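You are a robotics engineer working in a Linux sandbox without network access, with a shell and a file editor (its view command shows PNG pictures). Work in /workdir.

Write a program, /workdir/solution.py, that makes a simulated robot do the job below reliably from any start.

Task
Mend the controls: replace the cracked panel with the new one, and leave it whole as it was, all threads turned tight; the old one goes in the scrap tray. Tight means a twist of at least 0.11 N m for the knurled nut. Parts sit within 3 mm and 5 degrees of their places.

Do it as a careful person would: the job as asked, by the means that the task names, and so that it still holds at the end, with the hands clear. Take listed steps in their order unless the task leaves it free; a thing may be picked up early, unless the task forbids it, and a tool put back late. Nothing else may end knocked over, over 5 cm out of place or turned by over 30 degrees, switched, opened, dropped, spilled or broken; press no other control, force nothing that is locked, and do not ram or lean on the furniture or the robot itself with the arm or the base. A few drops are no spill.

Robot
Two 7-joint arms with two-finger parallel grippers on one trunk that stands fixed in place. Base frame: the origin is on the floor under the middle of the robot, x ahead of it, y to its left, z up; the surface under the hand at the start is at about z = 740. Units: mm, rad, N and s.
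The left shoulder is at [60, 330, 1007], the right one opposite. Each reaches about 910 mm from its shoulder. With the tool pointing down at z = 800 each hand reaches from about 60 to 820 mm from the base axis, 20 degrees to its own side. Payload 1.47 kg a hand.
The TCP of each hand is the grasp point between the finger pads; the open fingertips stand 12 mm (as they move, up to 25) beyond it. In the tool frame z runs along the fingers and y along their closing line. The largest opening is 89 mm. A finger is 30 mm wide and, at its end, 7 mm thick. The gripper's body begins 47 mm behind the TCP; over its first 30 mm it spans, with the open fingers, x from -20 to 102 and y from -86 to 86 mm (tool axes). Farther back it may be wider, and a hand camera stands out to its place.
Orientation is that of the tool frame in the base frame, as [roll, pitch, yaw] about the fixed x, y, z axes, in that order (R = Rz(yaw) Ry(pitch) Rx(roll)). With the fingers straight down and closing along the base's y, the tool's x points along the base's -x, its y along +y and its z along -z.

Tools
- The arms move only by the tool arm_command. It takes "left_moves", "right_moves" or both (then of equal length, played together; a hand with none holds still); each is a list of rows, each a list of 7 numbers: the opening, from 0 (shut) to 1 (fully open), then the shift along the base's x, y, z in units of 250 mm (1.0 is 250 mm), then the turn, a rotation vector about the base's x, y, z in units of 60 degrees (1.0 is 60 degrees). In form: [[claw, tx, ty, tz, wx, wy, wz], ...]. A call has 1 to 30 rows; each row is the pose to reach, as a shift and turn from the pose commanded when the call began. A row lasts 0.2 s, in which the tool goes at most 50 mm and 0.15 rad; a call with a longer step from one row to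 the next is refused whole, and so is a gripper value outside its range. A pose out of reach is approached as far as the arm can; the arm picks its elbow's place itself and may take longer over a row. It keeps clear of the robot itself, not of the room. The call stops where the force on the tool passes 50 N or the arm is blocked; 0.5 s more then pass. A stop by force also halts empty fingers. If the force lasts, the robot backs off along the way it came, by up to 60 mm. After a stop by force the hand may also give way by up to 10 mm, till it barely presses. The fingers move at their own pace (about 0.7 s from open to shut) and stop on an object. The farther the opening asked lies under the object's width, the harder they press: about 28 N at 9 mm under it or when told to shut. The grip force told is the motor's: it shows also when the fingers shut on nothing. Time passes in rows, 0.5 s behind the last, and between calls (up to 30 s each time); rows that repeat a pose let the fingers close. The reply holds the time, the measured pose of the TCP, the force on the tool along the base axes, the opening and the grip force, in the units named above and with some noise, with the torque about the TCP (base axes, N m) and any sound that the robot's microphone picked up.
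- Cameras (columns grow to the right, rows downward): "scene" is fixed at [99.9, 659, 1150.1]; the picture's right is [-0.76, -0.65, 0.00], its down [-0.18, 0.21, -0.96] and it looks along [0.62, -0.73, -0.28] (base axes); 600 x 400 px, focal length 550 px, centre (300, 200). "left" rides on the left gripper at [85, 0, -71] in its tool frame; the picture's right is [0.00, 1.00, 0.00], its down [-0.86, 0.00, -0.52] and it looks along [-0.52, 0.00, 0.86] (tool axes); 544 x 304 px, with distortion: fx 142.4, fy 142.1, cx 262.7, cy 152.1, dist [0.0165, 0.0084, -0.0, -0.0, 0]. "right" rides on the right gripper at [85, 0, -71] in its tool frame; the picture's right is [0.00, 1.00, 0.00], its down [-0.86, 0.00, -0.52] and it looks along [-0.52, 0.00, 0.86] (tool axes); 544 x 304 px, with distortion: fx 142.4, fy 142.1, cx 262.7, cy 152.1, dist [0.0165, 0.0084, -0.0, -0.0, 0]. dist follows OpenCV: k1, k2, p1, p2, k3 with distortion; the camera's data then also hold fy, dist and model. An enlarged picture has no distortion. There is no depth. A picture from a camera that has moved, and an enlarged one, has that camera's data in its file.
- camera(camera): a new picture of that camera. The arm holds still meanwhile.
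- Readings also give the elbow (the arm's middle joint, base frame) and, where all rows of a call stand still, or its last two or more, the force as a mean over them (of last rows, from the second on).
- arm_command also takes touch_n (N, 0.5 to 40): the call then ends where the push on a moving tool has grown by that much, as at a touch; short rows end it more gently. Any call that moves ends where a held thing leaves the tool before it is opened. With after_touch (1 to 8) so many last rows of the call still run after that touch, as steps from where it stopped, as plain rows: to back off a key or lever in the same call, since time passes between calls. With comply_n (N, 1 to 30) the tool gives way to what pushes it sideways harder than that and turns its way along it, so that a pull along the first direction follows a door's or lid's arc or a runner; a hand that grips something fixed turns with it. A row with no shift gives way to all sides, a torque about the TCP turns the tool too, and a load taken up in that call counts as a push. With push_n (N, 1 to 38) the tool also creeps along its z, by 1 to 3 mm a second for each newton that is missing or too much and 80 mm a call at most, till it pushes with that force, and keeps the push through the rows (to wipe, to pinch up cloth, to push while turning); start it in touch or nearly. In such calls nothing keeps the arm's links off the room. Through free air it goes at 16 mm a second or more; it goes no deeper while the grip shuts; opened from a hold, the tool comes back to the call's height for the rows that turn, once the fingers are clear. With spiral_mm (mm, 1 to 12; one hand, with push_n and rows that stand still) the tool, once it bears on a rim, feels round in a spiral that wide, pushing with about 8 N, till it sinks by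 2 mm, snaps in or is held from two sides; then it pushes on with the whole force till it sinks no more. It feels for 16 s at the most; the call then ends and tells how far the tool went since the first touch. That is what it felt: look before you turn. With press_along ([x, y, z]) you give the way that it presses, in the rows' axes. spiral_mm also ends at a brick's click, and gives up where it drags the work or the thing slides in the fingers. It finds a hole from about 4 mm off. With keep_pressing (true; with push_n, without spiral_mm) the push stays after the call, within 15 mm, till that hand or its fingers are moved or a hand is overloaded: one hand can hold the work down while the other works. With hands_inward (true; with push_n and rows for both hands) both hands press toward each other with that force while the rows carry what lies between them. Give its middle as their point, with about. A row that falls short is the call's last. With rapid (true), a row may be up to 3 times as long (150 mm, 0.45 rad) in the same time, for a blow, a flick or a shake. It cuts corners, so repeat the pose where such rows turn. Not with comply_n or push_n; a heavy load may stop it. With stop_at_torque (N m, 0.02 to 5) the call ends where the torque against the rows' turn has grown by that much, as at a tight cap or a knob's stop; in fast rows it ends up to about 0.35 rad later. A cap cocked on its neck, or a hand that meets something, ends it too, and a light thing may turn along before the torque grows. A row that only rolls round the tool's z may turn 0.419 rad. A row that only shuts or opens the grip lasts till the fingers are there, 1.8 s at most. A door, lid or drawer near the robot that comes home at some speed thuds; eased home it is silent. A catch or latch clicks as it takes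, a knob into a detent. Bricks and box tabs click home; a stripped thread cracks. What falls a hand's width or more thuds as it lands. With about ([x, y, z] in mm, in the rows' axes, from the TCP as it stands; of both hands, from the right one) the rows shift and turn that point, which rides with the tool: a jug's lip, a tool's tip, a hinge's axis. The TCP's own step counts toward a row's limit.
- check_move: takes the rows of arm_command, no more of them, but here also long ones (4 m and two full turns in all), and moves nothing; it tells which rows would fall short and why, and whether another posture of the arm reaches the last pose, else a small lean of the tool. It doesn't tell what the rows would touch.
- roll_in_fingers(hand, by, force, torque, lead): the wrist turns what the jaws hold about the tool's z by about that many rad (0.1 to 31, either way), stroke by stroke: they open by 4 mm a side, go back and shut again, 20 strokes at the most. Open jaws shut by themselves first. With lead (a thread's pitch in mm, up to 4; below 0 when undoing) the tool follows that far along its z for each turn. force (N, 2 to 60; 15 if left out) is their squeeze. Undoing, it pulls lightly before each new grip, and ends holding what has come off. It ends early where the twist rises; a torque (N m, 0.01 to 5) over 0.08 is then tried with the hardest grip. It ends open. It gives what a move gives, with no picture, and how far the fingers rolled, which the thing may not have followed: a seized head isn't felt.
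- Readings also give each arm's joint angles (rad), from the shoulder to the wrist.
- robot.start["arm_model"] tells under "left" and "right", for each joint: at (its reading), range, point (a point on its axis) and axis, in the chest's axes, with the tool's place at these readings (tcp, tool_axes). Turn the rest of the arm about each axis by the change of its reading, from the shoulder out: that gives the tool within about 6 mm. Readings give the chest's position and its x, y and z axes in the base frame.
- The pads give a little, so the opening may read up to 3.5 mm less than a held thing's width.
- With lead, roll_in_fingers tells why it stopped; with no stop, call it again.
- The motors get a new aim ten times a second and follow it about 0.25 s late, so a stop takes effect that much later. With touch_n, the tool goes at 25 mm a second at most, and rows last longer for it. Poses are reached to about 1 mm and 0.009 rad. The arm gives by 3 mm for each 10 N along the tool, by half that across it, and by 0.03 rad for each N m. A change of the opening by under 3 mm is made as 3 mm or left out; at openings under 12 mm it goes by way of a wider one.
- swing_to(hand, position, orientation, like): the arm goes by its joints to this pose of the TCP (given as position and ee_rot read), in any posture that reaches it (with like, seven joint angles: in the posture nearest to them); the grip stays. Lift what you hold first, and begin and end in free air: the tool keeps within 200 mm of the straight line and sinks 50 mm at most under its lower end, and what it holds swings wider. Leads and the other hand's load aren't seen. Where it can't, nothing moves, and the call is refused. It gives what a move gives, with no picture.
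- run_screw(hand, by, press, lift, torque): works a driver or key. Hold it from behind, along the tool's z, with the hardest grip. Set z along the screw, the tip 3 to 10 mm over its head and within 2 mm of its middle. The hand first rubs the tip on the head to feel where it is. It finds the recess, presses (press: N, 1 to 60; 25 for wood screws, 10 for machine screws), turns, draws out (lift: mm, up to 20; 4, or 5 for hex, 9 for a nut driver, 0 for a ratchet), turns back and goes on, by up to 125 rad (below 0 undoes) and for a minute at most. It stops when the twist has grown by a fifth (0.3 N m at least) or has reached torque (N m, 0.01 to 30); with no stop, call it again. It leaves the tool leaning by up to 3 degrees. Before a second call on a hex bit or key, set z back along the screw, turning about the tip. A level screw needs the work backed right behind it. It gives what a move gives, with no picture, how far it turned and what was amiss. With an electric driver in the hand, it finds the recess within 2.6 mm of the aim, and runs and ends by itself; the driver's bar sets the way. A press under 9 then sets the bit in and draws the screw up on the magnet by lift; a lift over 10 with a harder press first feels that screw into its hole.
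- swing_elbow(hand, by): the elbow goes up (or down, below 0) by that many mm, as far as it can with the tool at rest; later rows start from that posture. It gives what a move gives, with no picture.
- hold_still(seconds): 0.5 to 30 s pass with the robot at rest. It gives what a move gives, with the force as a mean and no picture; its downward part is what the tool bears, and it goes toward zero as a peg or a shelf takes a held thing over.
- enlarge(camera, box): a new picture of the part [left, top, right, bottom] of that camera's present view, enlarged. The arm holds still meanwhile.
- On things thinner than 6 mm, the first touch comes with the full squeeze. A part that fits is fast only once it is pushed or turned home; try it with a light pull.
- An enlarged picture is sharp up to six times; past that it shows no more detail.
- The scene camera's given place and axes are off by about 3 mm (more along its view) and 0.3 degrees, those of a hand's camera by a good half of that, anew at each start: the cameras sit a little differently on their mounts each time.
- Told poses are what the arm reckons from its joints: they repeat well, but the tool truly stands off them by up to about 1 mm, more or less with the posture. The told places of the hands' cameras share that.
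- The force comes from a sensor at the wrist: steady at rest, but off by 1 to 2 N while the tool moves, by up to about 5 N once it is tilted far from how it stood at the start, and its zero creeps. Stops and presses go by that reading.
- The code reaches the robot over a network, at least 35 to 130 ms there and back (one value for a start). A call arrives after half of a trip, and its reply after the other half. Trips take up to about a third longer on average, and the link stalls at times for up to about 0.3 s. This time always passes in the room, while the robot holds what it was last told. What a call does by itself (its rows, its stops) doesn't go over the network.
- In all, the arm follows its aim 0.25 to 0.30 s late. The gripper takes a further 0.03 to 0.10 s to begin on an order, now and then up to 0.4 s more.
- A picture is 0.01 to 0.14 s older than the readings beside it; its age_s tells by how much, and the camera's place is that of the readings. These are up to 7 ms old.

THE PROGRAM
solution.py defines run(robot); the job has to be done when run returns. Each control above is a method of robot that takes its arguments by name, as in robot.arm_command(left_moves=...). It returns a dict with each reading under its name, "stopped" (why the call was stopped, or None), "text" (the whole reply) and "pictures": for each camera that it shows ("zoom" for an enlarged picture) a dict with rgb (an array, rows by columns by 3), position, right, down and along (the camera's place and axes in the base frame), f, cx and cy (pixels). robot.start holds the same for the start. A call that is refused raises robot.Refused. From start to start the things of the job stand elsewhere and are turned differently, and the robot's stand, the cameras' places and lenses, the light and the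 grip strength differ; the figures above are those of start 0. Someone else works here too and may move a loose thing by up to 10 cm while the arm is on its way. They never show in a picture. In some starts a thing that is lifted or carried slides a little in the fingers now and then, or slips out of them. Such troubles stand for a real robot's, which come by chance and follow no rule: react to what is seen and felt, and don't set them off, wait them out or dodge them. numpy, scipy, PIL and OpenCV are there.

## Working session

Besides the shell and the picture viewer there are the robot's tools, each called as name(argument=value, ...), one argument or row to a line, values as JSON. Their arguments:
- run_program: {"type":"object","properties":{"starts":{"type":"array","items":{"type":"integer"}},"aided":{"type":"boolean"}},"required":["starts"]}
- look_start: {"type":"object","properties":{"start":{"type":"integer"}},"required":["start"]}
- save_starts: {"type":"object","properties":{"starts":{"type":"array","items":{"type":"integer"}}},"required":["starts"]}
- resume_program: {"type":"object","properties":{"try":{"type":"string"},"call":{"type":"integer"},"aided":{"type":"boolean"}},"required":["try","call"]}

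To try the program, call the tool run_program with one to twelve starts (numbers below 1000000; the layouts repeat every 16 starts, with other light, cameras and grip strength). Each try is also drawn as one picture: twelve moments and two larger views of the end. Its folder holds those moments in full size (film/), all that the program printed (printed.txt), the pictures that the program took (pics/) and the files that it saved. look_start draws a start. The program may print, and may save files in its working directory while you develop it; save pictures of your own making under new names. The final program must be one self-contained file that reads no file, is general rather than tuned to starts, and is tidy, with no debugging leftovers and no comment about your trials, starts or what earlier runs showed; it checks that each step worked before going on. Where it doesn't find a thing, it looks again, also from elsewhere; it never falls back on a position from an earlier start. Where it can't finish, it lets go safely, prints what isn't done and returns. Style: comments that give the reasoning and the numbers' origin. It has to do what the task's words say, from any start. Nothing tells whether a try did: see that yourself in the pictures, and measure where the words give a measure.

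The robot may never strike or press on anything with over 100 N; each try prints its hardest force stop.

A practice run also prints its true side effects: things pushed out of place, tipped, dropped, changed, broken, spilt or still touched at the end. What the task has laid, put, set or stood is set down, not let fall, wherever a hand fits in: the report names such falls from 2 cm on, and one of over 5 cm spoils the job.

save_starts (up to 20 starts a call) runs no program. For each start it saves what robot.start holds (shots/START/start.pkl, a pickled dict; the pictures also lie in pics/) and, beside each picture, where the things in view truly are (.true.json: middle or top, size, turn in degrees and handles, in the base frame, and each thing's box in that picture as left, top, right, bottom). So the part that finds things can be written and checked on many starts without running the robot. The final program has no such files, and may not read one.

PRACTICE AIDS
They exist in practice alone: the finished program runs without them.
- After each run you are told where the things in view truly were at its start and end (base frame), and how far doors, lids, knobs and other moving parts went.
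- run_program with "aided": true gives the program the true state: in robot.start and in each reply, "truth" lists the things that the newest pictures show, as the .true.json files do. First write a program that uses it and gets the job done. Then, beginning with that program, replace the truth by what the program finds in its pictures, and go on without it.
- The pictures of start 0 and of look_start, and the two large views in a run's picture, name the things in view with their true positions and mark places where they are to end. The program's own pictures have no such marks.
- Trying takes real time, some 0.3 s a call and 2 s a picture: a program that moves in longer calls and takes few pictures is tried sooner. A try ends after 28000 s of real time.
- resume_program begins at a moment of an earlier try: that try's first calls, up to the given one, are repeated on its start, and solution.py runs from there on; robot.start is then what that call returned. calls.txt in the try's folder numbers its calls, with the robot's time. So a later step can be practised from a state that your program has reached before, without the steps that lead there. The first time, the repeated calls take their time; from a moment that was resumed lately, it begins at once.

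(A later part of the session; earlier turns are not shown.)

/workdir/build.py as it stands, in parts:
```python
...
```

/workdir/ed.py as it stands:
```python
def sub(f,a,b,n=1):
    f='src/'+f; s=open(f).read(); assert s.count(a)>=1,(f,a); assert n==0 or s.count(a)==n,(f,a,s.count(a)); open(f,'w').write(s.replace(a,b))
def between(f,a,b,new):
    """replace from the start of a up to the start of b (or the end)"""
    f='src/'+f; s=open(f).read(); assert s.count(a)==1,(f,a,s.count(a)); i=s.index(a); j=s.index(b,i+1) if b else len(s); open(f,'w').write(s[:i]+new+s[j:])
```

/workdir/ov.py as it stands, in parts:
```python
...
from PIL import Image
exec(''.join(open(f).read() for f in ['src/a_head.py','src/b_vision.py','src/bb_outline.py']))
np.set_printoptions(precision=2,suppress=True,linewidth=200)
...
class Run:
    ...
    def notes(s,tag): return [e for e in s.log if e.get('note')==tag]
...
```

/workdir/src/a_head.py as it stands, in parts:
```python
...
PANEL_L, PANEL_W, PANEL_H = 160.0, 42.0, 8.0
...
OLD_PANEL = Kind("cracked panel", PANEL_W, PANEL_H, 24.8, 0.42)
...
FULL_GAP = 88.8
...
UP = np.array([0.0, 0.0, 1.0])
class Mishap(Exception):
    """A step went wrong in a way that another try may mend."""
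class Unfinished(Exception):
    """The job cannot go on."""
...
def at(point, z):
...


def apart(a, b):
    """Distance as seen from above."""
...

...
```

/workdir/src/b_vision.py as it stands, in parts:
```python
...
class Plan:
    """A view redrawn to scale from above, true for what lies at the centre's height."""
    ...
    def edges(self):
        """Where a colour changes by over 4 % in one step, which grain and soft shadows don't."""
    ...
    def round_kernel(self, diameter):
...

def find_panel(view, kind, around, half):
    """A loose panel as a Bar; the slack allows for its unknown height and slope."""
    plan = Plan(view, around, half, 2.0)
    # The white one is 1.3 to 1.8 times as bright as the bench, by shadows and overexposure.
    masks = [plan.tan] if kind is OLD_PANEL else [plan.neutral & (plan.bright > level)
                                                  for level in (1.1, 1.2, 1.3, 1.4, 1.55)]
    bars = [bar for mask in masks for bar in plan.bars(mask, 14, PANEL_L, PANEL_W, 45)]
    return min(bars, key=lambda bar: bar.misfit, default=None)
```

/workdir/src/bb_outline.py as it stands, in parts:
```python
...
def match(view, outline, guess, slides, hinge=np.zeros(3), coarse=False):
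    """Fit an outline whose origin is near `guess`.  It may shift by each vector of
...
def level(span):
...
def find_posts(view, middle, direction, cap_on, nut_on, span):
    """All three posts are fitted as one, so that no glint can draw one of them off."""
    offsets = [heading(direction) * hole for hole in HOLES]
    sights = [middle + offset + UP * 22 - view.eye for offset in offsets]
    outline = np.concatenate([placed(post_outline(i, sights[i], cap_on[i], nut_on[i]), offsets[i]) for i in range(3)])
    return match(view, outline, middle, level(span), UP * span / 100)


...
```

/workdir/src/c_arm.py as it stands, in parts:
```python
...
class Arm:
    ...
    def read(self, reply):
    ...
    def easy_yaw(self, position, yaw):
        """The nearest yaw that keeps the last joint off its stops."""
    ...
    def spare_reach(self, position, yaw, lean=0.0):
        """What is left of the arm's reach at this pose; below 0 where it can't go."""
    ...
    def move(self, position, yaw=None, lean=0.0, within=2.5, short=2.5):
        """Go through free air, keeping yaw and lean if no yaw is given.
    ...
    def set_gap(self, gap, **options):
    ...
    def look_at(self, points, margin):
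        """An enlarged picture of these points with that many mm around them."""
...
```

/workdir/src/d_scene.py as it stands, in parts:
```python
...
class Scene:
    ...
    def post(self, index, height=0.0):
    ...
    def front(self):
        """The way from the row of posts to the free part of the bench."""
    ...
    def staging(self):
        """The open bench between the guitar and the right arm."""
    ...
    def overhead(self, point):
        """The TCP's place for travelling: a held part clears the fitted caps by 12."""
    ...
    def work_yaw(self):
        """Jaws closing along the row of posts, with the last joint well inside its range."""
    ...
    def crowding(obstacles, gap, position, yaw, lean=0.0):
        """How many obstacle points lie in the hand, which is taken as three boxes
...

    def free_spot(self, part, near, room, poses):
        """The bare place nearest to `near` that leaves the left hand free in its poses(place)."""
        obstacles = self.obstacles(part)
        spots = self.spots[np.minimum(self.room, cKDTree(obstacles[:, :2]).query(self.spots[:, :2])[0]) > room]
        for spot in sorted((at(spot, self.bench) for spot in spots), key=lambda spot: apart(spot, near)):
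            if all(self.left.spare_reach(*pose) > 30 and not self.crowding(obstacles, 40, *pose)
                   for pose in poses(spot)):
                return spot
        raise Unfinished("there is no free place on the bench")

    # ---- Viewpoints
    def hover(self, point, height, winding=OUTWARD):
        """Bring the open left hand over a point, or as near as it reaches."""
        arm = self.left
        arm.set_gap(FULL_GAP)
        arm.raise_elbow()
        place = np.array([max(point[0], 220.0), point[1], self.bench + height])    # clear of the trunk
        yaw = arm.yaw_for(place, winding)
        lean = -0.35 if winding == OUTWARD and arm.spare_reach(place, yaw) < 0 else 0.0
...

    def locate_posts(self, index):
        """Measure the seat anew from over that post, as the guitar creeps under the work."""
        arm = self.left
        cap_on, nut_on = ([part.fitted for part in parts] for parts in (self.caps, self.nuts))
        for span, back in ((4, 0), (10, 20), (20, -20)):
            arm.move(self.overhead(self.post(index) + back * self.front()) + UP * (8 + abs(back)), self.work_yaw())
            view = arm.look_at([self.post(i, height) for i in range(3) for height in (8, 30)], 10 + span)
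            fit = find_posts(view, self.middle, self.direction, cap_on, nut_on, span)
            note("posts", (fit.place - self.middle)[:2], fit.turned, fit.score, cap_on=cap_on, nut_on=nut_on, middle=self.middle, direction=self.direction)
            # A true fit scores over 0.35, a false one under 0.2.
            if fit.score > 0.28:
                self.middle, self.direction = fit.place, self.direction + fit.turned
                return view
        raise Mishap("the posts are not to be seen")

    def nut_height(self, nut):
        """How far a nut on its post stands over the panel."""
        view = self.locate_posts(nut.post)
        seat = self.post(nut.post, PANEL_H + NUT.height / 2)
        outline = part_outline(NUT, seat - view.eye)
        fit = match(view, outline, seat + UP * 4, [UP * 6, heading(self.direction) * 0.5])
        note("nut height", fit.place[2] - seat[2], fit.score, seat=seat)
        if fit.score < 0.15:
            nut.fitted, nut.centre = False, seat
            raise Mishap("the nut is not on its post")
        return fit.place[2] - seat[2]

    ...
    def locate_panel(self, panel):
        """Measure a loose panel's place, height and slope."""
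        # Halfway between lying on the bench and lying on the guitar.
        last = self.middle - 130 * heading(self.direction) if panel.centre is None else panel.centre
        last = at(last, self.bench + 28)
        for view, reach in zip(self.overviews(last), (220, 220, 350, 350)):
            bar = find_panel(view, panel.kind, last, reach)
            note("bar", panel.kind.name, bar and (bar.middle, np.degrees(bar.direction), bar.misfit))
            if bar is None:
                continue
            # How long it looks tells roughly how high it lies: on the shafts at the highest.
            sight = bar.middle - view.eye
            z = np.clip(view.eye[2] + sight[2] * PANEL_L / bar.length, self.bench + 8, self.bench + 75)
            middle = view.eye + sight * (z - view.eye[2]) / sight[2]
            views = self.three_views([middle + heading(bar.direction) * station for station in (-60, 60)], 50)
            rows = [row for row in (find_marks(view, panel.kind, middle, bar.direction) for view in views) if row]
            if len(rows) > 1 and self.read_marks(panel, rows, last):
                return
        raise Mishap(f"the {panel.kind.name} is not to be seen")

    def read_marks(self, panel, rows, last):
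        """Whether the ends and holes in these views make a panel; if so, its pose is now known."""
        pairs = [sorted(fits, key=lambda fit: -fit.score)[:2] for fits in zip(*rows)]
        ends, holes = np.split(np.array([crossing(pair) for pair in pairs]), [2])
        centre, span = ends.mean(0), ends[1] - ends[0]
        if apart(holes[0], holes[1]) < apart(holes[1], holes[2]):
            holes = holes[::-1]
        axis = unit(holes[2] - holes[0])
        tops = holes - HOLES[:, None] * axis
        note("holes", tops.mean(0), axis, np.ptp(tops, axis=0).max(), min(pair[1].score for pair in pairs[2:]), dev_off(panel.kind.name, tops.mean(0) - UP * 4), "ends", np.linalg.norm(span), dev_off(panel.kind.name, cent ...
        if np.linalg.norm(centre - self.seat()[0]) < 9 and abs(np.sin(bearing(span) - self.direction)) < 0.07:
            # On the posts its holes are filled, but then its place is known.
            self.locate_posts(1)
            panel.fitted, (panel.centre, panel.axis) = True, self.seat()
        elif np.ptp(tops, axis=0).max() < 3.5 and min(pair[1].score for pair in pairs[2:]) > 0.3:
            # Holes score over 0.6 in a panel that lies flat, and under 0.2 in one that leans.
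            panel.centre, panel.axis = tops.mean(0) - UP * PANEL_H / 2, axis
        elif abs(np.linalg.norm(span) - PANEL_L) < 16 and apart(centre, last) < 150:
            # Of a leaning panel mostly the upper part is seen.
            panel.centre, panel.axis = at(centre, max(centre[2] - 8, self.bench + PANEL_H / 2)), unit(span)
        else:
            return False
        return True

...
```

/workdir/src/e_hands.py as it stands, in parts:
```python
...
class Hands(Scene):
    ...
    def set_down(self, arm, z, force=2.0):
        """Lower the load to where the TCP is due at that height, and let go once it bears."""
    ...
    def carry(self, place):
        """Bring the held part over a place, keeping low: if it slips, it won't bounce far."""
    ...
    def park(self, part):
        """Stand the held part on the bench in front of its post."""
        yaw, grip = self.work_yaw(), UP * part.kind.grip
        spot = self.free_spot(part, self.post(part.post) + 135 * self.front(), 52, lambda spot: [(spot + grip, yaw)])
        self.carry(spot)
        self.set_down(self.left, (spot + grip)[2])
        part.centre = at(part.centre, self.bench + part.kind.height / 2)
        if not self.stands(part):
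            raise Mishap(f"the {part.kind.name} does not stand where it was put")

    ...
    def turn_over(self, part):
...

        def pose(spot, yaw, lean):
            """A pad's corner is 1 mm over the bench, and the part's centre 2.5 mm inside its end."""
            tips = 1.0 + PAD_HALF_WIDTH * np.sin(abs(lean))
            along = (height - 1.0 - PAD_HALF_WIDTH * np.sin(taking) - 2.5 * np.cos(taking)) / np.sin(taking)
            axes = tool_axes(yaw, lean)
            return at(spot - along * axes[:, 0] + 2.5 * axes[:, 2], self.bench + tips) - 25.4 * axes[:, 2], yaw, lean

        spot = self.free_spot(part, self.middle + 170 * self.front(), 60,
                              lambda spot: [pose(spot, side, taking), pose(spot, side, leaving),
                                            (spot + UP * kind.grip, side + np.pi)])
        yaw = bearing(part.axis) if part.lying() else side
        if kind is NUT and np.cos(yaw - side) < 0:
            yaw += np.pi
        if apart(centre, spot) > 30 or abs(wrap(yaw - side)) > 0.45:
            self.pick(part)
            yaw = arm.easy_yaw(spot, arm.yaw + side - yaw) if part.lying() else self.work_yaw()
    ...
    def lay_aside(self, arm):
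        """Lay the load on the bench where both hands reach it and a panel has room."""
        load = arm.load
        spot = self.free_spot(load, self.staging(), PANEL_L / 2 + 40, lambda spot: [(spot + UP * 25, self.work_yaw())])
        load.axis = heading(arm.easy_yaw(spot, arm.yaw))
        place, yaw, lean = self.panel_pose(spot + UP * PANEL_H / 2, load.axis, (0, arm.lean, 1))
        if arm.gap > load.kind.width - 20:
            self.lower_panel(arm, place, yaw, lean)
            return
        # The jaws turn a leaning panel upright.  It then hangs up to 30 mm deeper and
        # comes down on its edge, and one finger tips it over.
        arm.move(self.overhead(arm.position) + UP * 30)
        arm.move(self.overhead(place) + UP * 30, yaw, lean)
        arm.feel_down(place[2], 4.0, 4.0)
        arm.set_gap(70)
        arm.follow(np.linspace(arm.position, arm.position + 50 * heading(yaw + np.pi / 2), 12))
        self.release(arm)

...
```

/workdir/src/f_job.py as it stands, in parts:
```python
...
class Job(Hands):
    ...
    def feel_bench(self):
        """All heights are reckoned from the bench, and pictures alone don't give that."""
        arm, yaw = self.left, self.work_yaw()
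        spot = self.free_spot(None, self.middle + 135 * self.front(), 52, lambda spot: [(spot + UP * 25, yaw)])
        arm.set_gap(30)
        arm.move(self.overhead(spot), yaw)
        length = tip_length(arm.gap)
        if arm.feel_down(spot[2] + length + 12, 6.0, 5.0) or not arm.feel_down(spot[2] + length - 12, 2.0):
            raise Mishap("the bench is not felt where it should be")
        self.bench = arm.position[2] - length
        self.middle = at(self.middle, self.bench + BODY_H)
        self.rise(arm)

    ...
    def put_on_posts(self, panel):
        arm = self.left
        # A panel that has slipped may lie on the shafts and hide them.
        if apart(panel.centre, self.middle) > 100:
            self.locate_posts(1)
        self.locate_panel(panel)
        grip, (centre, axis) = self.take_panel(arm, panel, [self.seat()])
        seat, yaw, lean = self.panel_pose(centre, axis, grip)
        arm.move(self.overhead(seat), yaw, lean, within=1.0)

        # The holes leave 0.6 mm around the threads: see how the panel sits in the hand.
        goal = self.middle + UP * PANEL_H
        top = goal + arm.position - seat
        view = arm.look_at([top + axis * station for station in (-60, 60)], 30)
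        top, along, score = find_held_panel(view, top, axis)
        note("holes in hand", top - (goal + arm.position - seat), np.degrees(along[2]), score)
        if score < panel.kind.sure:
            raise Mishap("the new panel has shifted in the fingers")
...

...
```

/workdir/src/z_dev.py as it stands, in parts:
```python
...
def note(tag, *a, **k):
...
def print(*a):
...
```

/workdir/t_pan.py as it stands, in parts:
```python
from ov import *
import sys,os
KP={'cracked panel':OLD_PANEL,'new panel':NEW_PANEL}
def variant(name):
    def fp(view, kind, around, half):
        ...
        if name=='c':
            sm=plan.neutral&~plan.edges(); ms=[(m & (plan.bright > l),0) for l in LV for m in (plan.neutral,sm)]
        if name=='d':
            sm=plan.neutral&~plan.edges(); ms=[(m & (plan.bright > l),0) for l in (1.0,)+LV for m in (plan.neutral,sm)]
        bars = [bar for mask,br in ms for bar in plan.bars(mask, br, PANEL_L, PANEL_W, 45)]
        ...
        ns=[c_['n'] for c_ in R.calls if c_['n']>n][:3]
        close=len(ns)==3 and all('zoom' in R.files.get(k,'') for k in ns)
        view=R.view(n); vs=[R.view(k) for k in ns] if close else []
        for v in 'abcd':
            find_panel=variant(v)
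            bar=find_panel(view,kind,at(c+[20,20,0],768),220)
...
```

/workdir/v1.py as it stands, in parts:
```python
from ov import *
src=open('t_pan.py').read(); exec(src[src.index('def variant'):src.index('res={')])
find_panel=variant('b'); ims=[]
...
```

View /workdir/tmp/a.png

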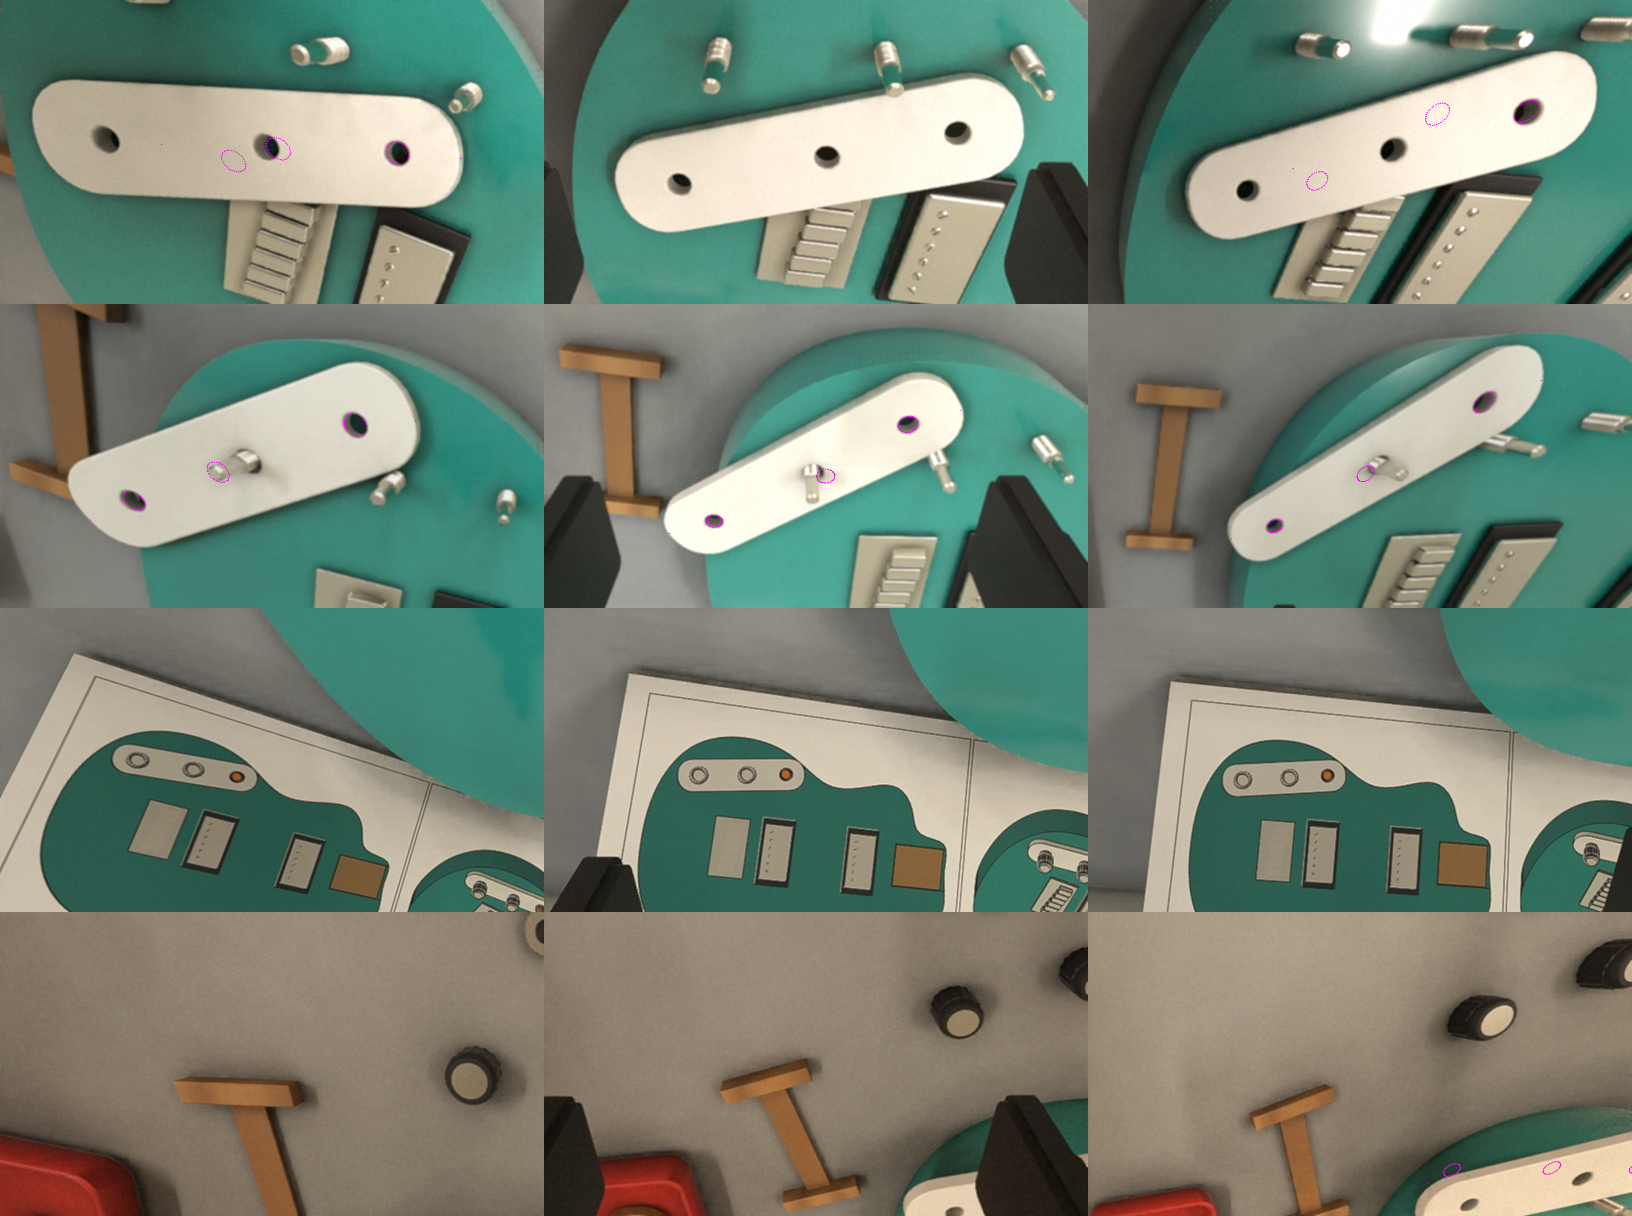

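```bash
cd /workdir && sed -i 's/^import sys,os/import sys,os,ov/; s/find_panel=variant(v)/find_panel=ov.find_panel=variant(v)/' t_pan.py && python - <<'E'
s=open('t_pan.py').read()
s=s.replace("""            sm=plan.neutral&~plan.edges(); ms=[(m & (plan.bright > l),0) for l in LV for m in (plan.neutral,sm)]""","""            ms=[(plan.neutral & (plan.bright > l),0) for l in np.arange(1.0,1.61,0.05)]""")
s=s.replace("""            sm=plan.neutral&~plan.edges(); ms=[(m & (plan.bright > l),0) for l in (1.0,)+LV for m in (plan.neutral,sm)]""","""            ms=[(cv2.morphologyEx((plan.neutral & (plan.bright > l)).astype(np.uint8),cv2.MORPH_OPEN,plan.round_kernel(6)),0) for l in np.arange(1.0,1.61,0.05)]""")
s=s.replace("close=len(ns)==3 and","close=len(ns)==3 and e['a'][1] is not None and apart(e['a'][1][0],c)<50 and")
open('t_pan.py','w').write(s)
E
time timeout 550 python t_pan.py
```

```text
a 223 rough<10 197 <20 207 <40 211 | flat 202 holes ok 187 | leaning 4 [4, 7, 14, 20]
   bad [('22.9', 289), ('24.12', 274), ('24.12', 282), ('24.8', 289), ('25.105', 346), ('25.106', 255), ('25.106', 263), ('25.106', 277), ('25.106', 349), ('25.106', 365), ('25.106', 555), ('25.106', 571), ('25.110', 303), ('25.110', 318), ('25.110', 335)] lost [('21.15', 250), ('22.4', 30), ('22.7', 333), ('23.4', 30), ('23.5', 351), ('24.8', 297), ('25.100', 33), ('25.101', 395), ('25.101', 409), ('25.105', 411), ('25.105', 458), ('25.106', 563)]
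b 223 rough<10 205 <20 212 <40 213 | flat 204 holes ok 196 | leaning 4 [4, 6, 7, 10]
   bad [('22.9', 289), ('24.12', 274), ('24.12', 282), ('24.8', 289), ('25.105', 346), ('25.110', 303), ('25.110', 318), ('25.110', 335)] lost [('22.4', 30), ('22.7', 333), ('23.4', 30), ('23.5', 351), ('24.8', 297), ('25.100', 33), ('25.101', 409), ('25.105', 366), ('25.105', 411), ('25.105', 458)]
c 223 rough<10 171 <20 205 <40 209 | flat 202 holes ok 194 | leaning 2 [8, 9]
   bad [('22.9', 289), ('24.12', 274), ('24.12', 282), ('24.14', 267), ('24.8', 289), ('25.110', 303), ('25.110', 318), ('25.110', 335)] lost [('22.4', 30), ('22.7', 333), ('23.2', 423), ('23.2', 431), ('23.4', 30), ('23.4', 325), ('23.5', 351), ('24.8', 297), ('25.100', 33), ('25.101', 409), ('25.105', 366), ('25.105', 411), ('25.105', 458), ('25.106', 263)]
d 223 rough<10 176 <20 205 <40 208 | flat 200 holes ok 192 | leaning 3 [3, 8, 10]
   bad [('22.9', 289), ('24.12', 274), ('24.12', 282), ('24.8', 289), ('25.105', 346), ('25.110', 303), ('25.110', 318), ('25.110', 335)] lost [('22.1', 30), ('22.4', 30), ('22.7', 333), ('23.2', 431), ('23.4', 30), ('23.5', 351), ('24.8', 297), ('25.100', 33), ('25.101', 409), ('25.103', 347), ('25.105', 366), ('25.105', 411), ('25.105', 458), ('25.106', 263), ('25.106', 365)]
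real	2m20.579s
user	2m20.951s
sys	0m5.114s
```

```bash
cd /workdir && cat > lgq.py <<'E'
import sys,re
for name in sys.argv[1:]:
    print('==',name); line=''
    for l in open(f'runs/{name}/log.txt'):
        m=re.match(r'#(\d+) \*\* (\w+) (.*)',l)
        if '====' in l and line: line+=' <'+l.split()[2]+'> '
        if not m: continue
        n,t,r=m.groups()
        if t=='holes' and 'ends' in r:
            offs=re.findall(r'off\[(.*?)\] tilt(\d+)',r); sc=r.split(' off')[0].split()[-1]; p=re.match(r'\[(.*?)\]',r)[1]
            if offs: line+=f"H[{' '.join(x.split('.')[0] for x in p.split())}] s{sc} t{offs[0][1]} "+(f"e[{offs[1][0]}] " if float(sc)<.3 else '')
        elif t=='grip': line+='G'+re.sub(r'\.\d+','',r)+' '
        elif t=='drawn': line+='D'+r.split(']')[0]+'] '
        elif t=='worked': line+='W'+r.split('} ')[1].split()[0]+' '
        elif t=='SAY':
            print(n,line[-170:],'>',r.replace('Once more, as ','').replace('the fingers met something on their way to the','MET').replace(' panel','')[:50]); line=''
E
python lgq.py 025_start{101,102,103,104,105,108,110}
```

```text
== 025_start101
191 H[719 -21 756] s0.773 t0  <1>  <2>  <3>  <4>  <5>  <6>  <7> G[-30 0 -1] right [22 inf 120 142]  > injected drop.
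209 H[660 129 786] s0.690 t0 G[-40 0 1] left [inf inf 257 inf]  > MET cracked.
228 H[660 129 786] s0.705 t0 G[-30 0 1] left [inf inf 255 inf] D[ 15. -45.   0.]  > the cracked first had to be slid into the open.
246 H[669 84 786] s0.713 t0 G[0 0 1] left [inf inf 243 inf]  > MET cracked.
265 H[669 84 786] s0.756 t0 G[0 0 1] left [inf inf 241 inf] D[ 30. -45.   0.]  > the cracked first had to be slid into the open.
289 H[706 43 785] s0.608 t0 G[-40 0 1] left [inf inf 178 inf]  > the cracked must first be laid flat and within rea
362 H[438 -37 746] s0.785 t0 G[0 0 -1] right [0 20 120 120] H[695 -134 749] s0.780 t0  <8> H[719 -21 756] s0.766 t0 G[30 0 1] left [12 132 129]  > injected drop.
374 H[659 135 785] s0.743 t0 G[-30 0 1] left [139 259 inf]  > MET new.
389 H[659 135 786] s0.760 t0 G[-30 0 1] left [134 254 inf] D[ 15. -45.   0.]  > the new first had to be slid into the open.
404 H[665 92 785] s0.750 t0 G[0 0 1] left [130 250 inf]  > MET new.
419 H[665 92 786] s0.760 t0 G[0 0 1] left [126 246 inf] D[ 30. -45.   0.]  > the new first had to be slid into the open.
== 025_start102
206 H[486 29 757] s0.787 t0  <1>  <2>  <3>  <4>  <5>  <6>  <7> G[-15 0 1] right [4 24 120 124]  > injected drop.
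234 H[495 167 787] s0.651 t0 G[-40 0 -1] right [73 93 193 193]  > the cracked slipped out of the fingers.
255 H[495 160 787] s0.688 t0 G[-30 0 -1] right [78 98 198 198]  > MET cracked.
277 H[495 160 787] s0.697 t0 G[-30 0 -1] right [78 98 198 198] D[-45. -45.   0.]  > the cracked first had to be slid into the open.
298 H[463 143 747] s0.772 t0 G[-40 0 1] right [112 132 232 232]  > MET cracked.
323 H[463 143 748] s0.753 t0 G[-40 0 -1] right [110 130 230 230] D[-30.  30.   0.]  > the cracked first had to be slid into the open.
346 H[434 172 748] s0.805 t0 G[40 0 1] right [52 72 172 172]  > MET cracked.
369 H[434 172 748] s0.811 t0 G[40 0 1] right [52 72 172 172] D[ 15. -30.   0.]  > the cracked first had to be slid into the open.
394 H[444 143 748] s0.766 t0 G[40 0 1] right [73 93 193 193]  > MET cracked.
464 H[444 143 748] s0.783 t0 G[-40 0 -1] right [73 93 193 193] H[613 -86 752] s0.771 t0  <8> H[487 28 758] s0.781 t0 G[0 0 1] left [0 120 120]  > injected drop.
== 025_start103
190 H[645 -90 756] s0.793 t0  <1>  <2>  <3>  <4>  <5>  <6>  <7> G[0 0 -1] right [0 20 120 120]  > injected drop.
267 H[615 37 786] s0.719 t0 G[-40 0 -1] right [91 117 217 211] H[645 -182 751] s0.794 t0  <8> H[645 -90 756] s0.781 t0 G[30 0 1] left [8 128 120]  > injected drop.
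279 H[610 89 786] s0.749 t0 G[-30 0 1] left [138 258 260]  > MET new.
294 H[610 89 785] s0.743 t0 G[-30 0 1] left [140 260 260] D[-45.  30.   0.]  > the new first had to be slid into the open.
310 H[606 99 785] s0.771 t0 G[0 0 -1] left [137 257 257]  > MET new.
327 H[606 99 786] s0.775 t0 G[0 0 -1] left [136 256 256] D[ 15. -45.   0.]  > the new first had to be slid into the open.
342 H[619 57 786] s0.762 t0 G[0 0 1] left [131 251 253]  > MET new.
357 H[617 57 786] s0.730 t0 G[0 0 1] left [130 250 251] D[ 15. -45.   0.]  > the new first had to be slid into the open.
== 025_start104
195 H[653 -119 758] s0.758 t0  <1>  <2>  <3>  <4>  <5>  <6>  <7> G[0 0 -1] right [0 20 120 120]  > injected drop.
264 H[618 -150 769] s0.631 t5 G[15 0 -1] right [4 inf inf 124] H[644 -235 751] s0.771 t0  <8> H[654 -119 757] s0.734 t0 G[0 0 1] left [15 135 120]  > injected drop.
277 H[607 37 787] s0.729 t0 G[15 0 -1] left [137 257 257]  > MET new.
292 H[608 38 786] s0.731 t0 G[-40 0 1] left [136 256 256]  > MET new.
307 H[607 38 787] s0.728 t0 G[-40 0 1] left [135 255 255] D[ 15. -45.   0.]  > the new first had to be slid into the open.
321 H[619 -3 786] s0.735 t0 G[0 0 1] left [131 251 251]  > MET new.
336 H[619 -2 787] s0.721 t0 G[-15 0 1] left [124 244 244] D[ 15. -45.   0.]  > the new first had to be slid into the open.
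== 025_start105
207 H[695 -78 757] s0.792 t0  <1>  <2>  <3>  <4>  <5>  <6>  <7> G[0 0 -1] right [0 20 120 120]  > injected drop.
227 H[607 87 787] s0.760 t0 G[30 0 -1] right [125 145 245 245]  > MET cracked.
249 H[607 87 787] s0.779 t0 G[30 0 -1] right [122 142 242 242] D[ 15. -45.   0.]  > the cracked first had to be slid into the open.
322 H[615 45 787] s0.765 t0 G[-40 0 -1] right [105 125 225 225] H[643 -183 750] s0.777 t0  <8> H[694 -79 758] s0.794 t0 G[15 0 1] left [19 139 120]  > injected drop.
338 H[685 -36 752] s0.462 t15 G[40 0 1] left [76 196 196]  > MET new.
357 H[663 -47 765] s0.347 t15 G[-40 0 -1] left [15 135 135] D[-45. -45.   0.]  > the new first had to be slid into the open.
382 H[643 -85 753] s0.662 t15 G[30 0 1] left [8 128 120]  > the left hand met something on its way.
402 H[644 -85 753] s0.669 t15 G[30 0 1] left [8 128 120] D[-45.   0.   0.]  > the new first had to be slid into the open.
430 H[605 -79 747] s0.795 t0 G[0 0 1] left [0 120 120]  > MET new.
449 H[605 -79 747] s0.797 t0 G[0 0 1] left [0 120 120] D[-45.   0.   0.]  > the new first had to be slid into the open.
== 025_start108
197 H[628 -124 757] s0.779 t0  <1>  <2>  <3>  <4>  <5>  <6>  <7> G[0 0 -1] right [0 20 120 120]  > injected drop.
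218 H[612 19 787] s0.744 t0 G[-40 -0 -1] right [115 135 235 235]  > MET cracked.
240 H[611 19 787] s0.752 t0 G[-30 -0 -1] right [115 135 235 235] D[ 15. -45.   0.]  > the cracked first had to be slid into the open.
313 H[620 -23 787] s0.768 t0 G[-40 0 -1] right [20 40 227 140] H[642 -234 752] s0.781 t0  <8> H[628 -124 757] s0.780 t0 G[15 0 1] left [9 129 120]  > injected drop.
325 H[616 55 790] s0.597 t166 G[0 0 1] left [103 223 227]  > MET new.
340 H[615 56 791] s0.607 t166 G[0 0 1] left [100 220 214] D[-15.  45.   0.]  > the new first had to be slid into the open.
356 H[607 86 789] s0.714 t174 G[40 0 1] left [73 193 212]  > MET new.
371 H[607 86 789] s0.741 t174 G[40 0 1] left [73 193 212] D[-15.  45.   0.]  > the new first had to be slid into the open.
== 025_start110
188 H[550 -67 757] s0.760 t0  <1>  <2>  <3>  <4>  <5>  <6>  <7> G[0 0 -1] right [0 20 120 120]  > the cracked slipped out of the fingers.
225 H[530 96 789] s0.095 t0 e[-0.3 -0.9  2.9] G[0 0 -1] right [0 20 120 120]  > injected drop.
300 H[551 -8 786] s0.483 t16 G[-30 0 -1] right [8 28 128 128] H[608 -186 751] s0.755 t0  <8> H[550 -67 757] s0.751 t0 G[0 0 1] left [0 120 120]  > injected drop.
313 H[540 36 793] s0.191 t0 e[0.3 1.  2.8] G[0 0 1] left [130 250 250]  > MET new.
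329 H[539 36 793] s0.196 t0 e[-4.5  1.9  5.9] G[-40 0 -1] left [25 145 145] D[-45. -45.   0.]  > the new first had to be slid into the open.
350 H[538 37 789] s0.154 t0 e[-1.1 -0.1  3.5] G[0 0 1] left [129 249 249]  > the left hand met something on its way.
366 H[538 37 789] s0.128 t0 e[-1.4 -0.1  3.9] G[-15 0 1] left [127 247 247] D[-45. -45.   0.]  > the new first had to be slid into the open.
381 H[537 37 789] s0.153 t0 e[-0.4 -1.   3.1] G[0 0 1] left [127 247 247]  > MET new.
396 H[537 37 788] s0.162 t0 e[ 6.3 -3.7 -1.8] G[0 0 1] left [134 254 254] D[-45. -45.   0.]  > the new first had to be slid into the open.
```

```bash
cd /workdir && python - <<'E'
from ed import *
between('b_vision.py','def find_panel',None,'''def find_panel(view, kind, around, half):
    """The Bar near that place that is most like a loose panel of unknown height and slope."""
    plan = Plan(view, around, half, 2.0)
    if kind is OLD_PANEL:
        bars = plan.bars(plan.tan, 14, PANEL_L, PANEL_W, 45)
    else:
        # It is 1.2 to 1.8 times as bright as the bench, by shadows and overexposure.
        # No gaps are closed: that would join it to bright metal beside it.
        bars = [bar for limit in (1.1, 1.2, 1.3, 1.4, 1.55)
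                for bar in plan.bars(plan.neutral & (plan.bright > limit), 0, PANEL_L, PANEL_W, 45)]
    return min(bars, key=lambda bar: bar.misfit + apart(bar.middle, around) / 8, default=None)
''')
between('d_scene.py','    def locate_posts','    def nut_height','''    def locate_posts(self, index):
        """Measure the seat anew from over that post, as the guitar creeps under the work.
        A wide search only tells where to look closely."""
        arm, known = self.left, (self.middle, self.direction)
        cap_on, nut_on = ([part.fitted for part in parts] for parts in (self.caps, self.nuts))
        for span, back in ((4, 0), (12, 20), (4, 20), (32, -20), (4, -20)):
            arm.move(self.overhead(self.post(index) + back * self.front()) + UP * (8 + abs(back)), self.work_yaw())
            view = arm.look_at([self.post(i, height) for i in range(3) for height in (8, 30)], 10 + span)
            fit = find_posts(view, self.middle, self.direction, cap_on, nut_on, span)
            note("posts", (fit.place - self.middle)[:2], fit.turned, fit.score, cap_on=cap_on, nut_on=nut_on, middle=self.middle, direction=self.direction)
            self.middle, self.direction = fit.place, self.direction + fit.turned
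            if span == 4:
                # A true fit scores over 0.35, a false one under 0.2.
                if fit.score > 0.28:
                    return view
                self.middle, self.direction = known
        raise Mishap("the posts are not to be seen")

''')
sub('bb_outline.py','''    return match(view, outline, middle, level(span), UP * span / 100)''','''    return match(view, outline, middle, level(span), UP * min(span / 100, 0.15), coarse=span > 10)''')
between('d_scene.py','    def free_spot','    # ---- Viewpoints','''    def free_spot(self, arm, part, near, room, poses):
        """The bare place nearest to `near` that leaves that hand free in its poses(place)."""
        obstacles = self.obstacles(part)
        spots = self.spots[np.minimum(self.room, cKDTree(obstacles[:, :2]).query(self.spots[:, :2])[0]) > room]
        for spot in sorted((at(spot, self.bench) for spot in spots), key=lambda spot: apart(spot, near)):
            if all(arm.spare_reach(*pose) > 30 and not self.crowding(obstacles, 40, *pose) for pose in poses(spot)):
                return spot
        raise Unfinished("there is no free place on the bench")

''')
sub('d_scene.py','for station in (-60, 60)], 50)','for station in (-60, 60)], 58)')
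sub('f_job.py','self.free_spot(None, self.middle + 135 * self.front(), 52, lambda spot: [(spot + UP * 25, yaw)])','self.free_spot(arm, None, self.middle + 135 * self.front(), 52, lambda spot: [(spot + UP * 25, yaw)])')
sub('e_hands.py','''        yaw, grip = self.work_yaw(), UP * part.kind.grip
        spot = self.free_spot(part, self.post(part.post) + 135 * self.front(), 52, lambda spot: [(spot + grip, yaw)])
        self.carry(spot)
        self.set_down(self.left, (spot + grip)[2])
''','''        arm, grip = self.left, UP * part.kind.grip
        spot = self.free_spot(arm, part, self.post(part.post) + 135 * self.front(), 52,
                              lambda spot: [(spot + grip, self.work_yaw())])
        self.carry(spot)
        self.set_down(arm, (spot + grip)[2])
''')
sub('e_hands.py','self.free_spot(part, self.middle + 170','self.free_spot(arm, part, self.middle + 170')
sub('e_hands.py','''        spot = self.free_spot(load, self.staging(), PANEL_L / 2 + 40, lambda spot: [(spot + UP * 25, self.work_yaw())])
''','''        spot = self.free_spot(arm, load, self.staging(), PANEL_L / 2 + 12,
                              lambda spot: [(spot + UP * 25, arm.easy_yaw(spot, arm.yaw), arm.lean)])
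''')
sub('f_job.py','''        # A panel that has slipped may lie on the shafts and hide them.
        if apart(panel.centre, self.middle) > 100:
            self.locate_posts(1)
''','''        try:
            self.locate_posts(1)
        except Mishap:
            # A panel that has slipped may lie on the shafts and hide them.
            if apart(panel.centre, self.middle) > 100:
                raise
''')
E
cat x_drop.py; python build.py final && python chk.py
cat > v1.py <<'E'
from ov import *
import time
R=Run('025_start106')
for e in R.notes('posts')[-3:]:
    k=e['k']; v=R.view(e['n']); t=time.time()
    f=find_posts(v,k['middle'],k['direction'],k['cap_on'],k['nut_on'],32); t=time.time()-t
    g=find_posts(v,f.place,k['direction']+f.turned,k['cap_on'],k['nut_on'],4)
    print(e['n'],f.place,f.turned,f.score,t,g.place,g.turned,g.score)
E
timeout 200 python v1.py
```

```text
_steps = Job.steps
def _drop_steps(job):
    rng = np.random.default_rng(int(abs(job.left.robot.start["pictures"]["scene"]["position"][0]) * 1000) + SEED)
    lost = []
    def drop(part):
        if part in lost: return
        arm = job.left
        job.fetch(part); job.rise(arm)
        where = job.post(part.post) + rng.uniform(*DIST) * job.front()
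        arm.move(at(where, job.bench + 120), job.work_yaw() + rng.uniform(-1, 1), rng.uniform(0.3, 1.0))
        arm.shift(0.0, rest=1)
        arm.set_gap(60)
        arm.robot.hold_still(seconds=2)
        arm.move(at(where, job.bench + 150), job.work_yaw())
        note("DROPPED", part.kind.name, part.centre)
    def recover(part):
        if part in lost: return
        for k in range(6):
            try:
                job.clear_hands(); job.remove(part)
                note("RECOVERED", part.kind.name, dev_off(part.kind.name, part.centre)); return
            except Mishap as m: print(str(m))
            except Unfinished as m: print(str(m)); break
        job.clear_hands(); job.left.look(); lost.append(part); note("LOST", part.kind.name, dev_off(part.kind.name, part.centre))
    S = _steps(job)[:5]
    for k in range(ROUNDS):
        for part in [[job.caps[0], job.caps[2], job.nuts[0], job.nuts[0]][i] for i in rng.permutation(4)]:
            S += [("drop " + part.kind.name, partial(drop, part)), ("recover", partial(recover, part))]
    return S
Job.steps = _drop_steps
SEED, DIST, ROUNDS = 0, (60, 150), 2
1460 lines
undefined []
unused top ['run']
unknown attrs []
long lines [945]
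632 [506.35 109.48 779.98] -0.05052483541747544 0.35830585009147015 4.44109845161438 [506.29 109.48 779.98] -0.0027501827952198057 0.4041040180559123
634 [505.9  109.58 779.98] -0.05504657523259045 0.4076308328421177 5.280404329299927 [505.8  109.5  779.98] -0.002504688655882554 0.46719762790842945
636 [514.64 109.15 779.98] 0.04768650049044216 0.18277630276791773 3.6409502029418945 [513.91 109.37 779.98] -0.002747738633117613 0.1817466965451991
```

```bash
cd /workdir && python - <<'E'
from ed import *
sub('d_scene.py','''+ UP * (8 + abs(back)), self.work_yaw())
''','''+ UP * (8 + abs(back)), self.work_yaw())
            if back:
                arm.set_gap(FULL_GAP)    # or the fingers hide the outer posts
''')
E
sed -i 's/^SEED, DIST, ROUNDS = .*/SEED, DIST, ROUNDS = 3, (0, 150), 2/' x_drop.py; cat lgd.py; python build.py dev extra=x_drop.py
```

```text
import sys,re,subprocess
# lgd.py RUN lo hi : notes only, shortened; tiles and false examines are counted
out=subprocess.run(['python','lg.py',*sys.argv[1:],'n'],capture_output=True,text=True).stdout
tiles=0; false=[]; seen={}
for l in out.split('\n'):
    if any(k in l for k in (' roll ','** posts','heard: pop','heard: thud','File ','~~~','nut height','calibrated','Traceback','job.persist','raise ','====','set down')) or not l.strip(): continue
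    if '** tile' in l: tiles+=1; continue
    m=re.search(r'examine .*\] (-?[\d.]+) off\[(\S+) (\S+)',l)
    if m and abs(float(m.group(2)))+abs(float(m.group(3)))>8: false.append(m.group(1)[1:4]); continue
    if 'stands' in l and 'tilt0' in l and float(re.search(r'\] (\S+) off',l).group(1))>.4: continue
    l=re.sub(r'(\d+\.\d)\d(?=[ \]])',r'\1',l) if 'examine' in l else l
    l=re.sub(r'examine (\D+) \[.*?\] ',r'examine \1 ',l,count=1)
    l=l.replace('** ','').replace('Once more, as ','')
    if 'SAY' in l:
        k=l.split(' ',1)[1]; seen[k]=seen.get(k,0)+1
    if tiles>1 or false: l+=f' (tiles {tiles}, false {" ".join(sorted(false)[::-1][:4])} n={len(false)})'
    tiles=0; false=[]
    if max(seen.values(),default=0)>3 and 'Unfinished' not in l: continue
    if 'RECOVERED' in l: seen={}
    print(l[:170])
1602 lines
```

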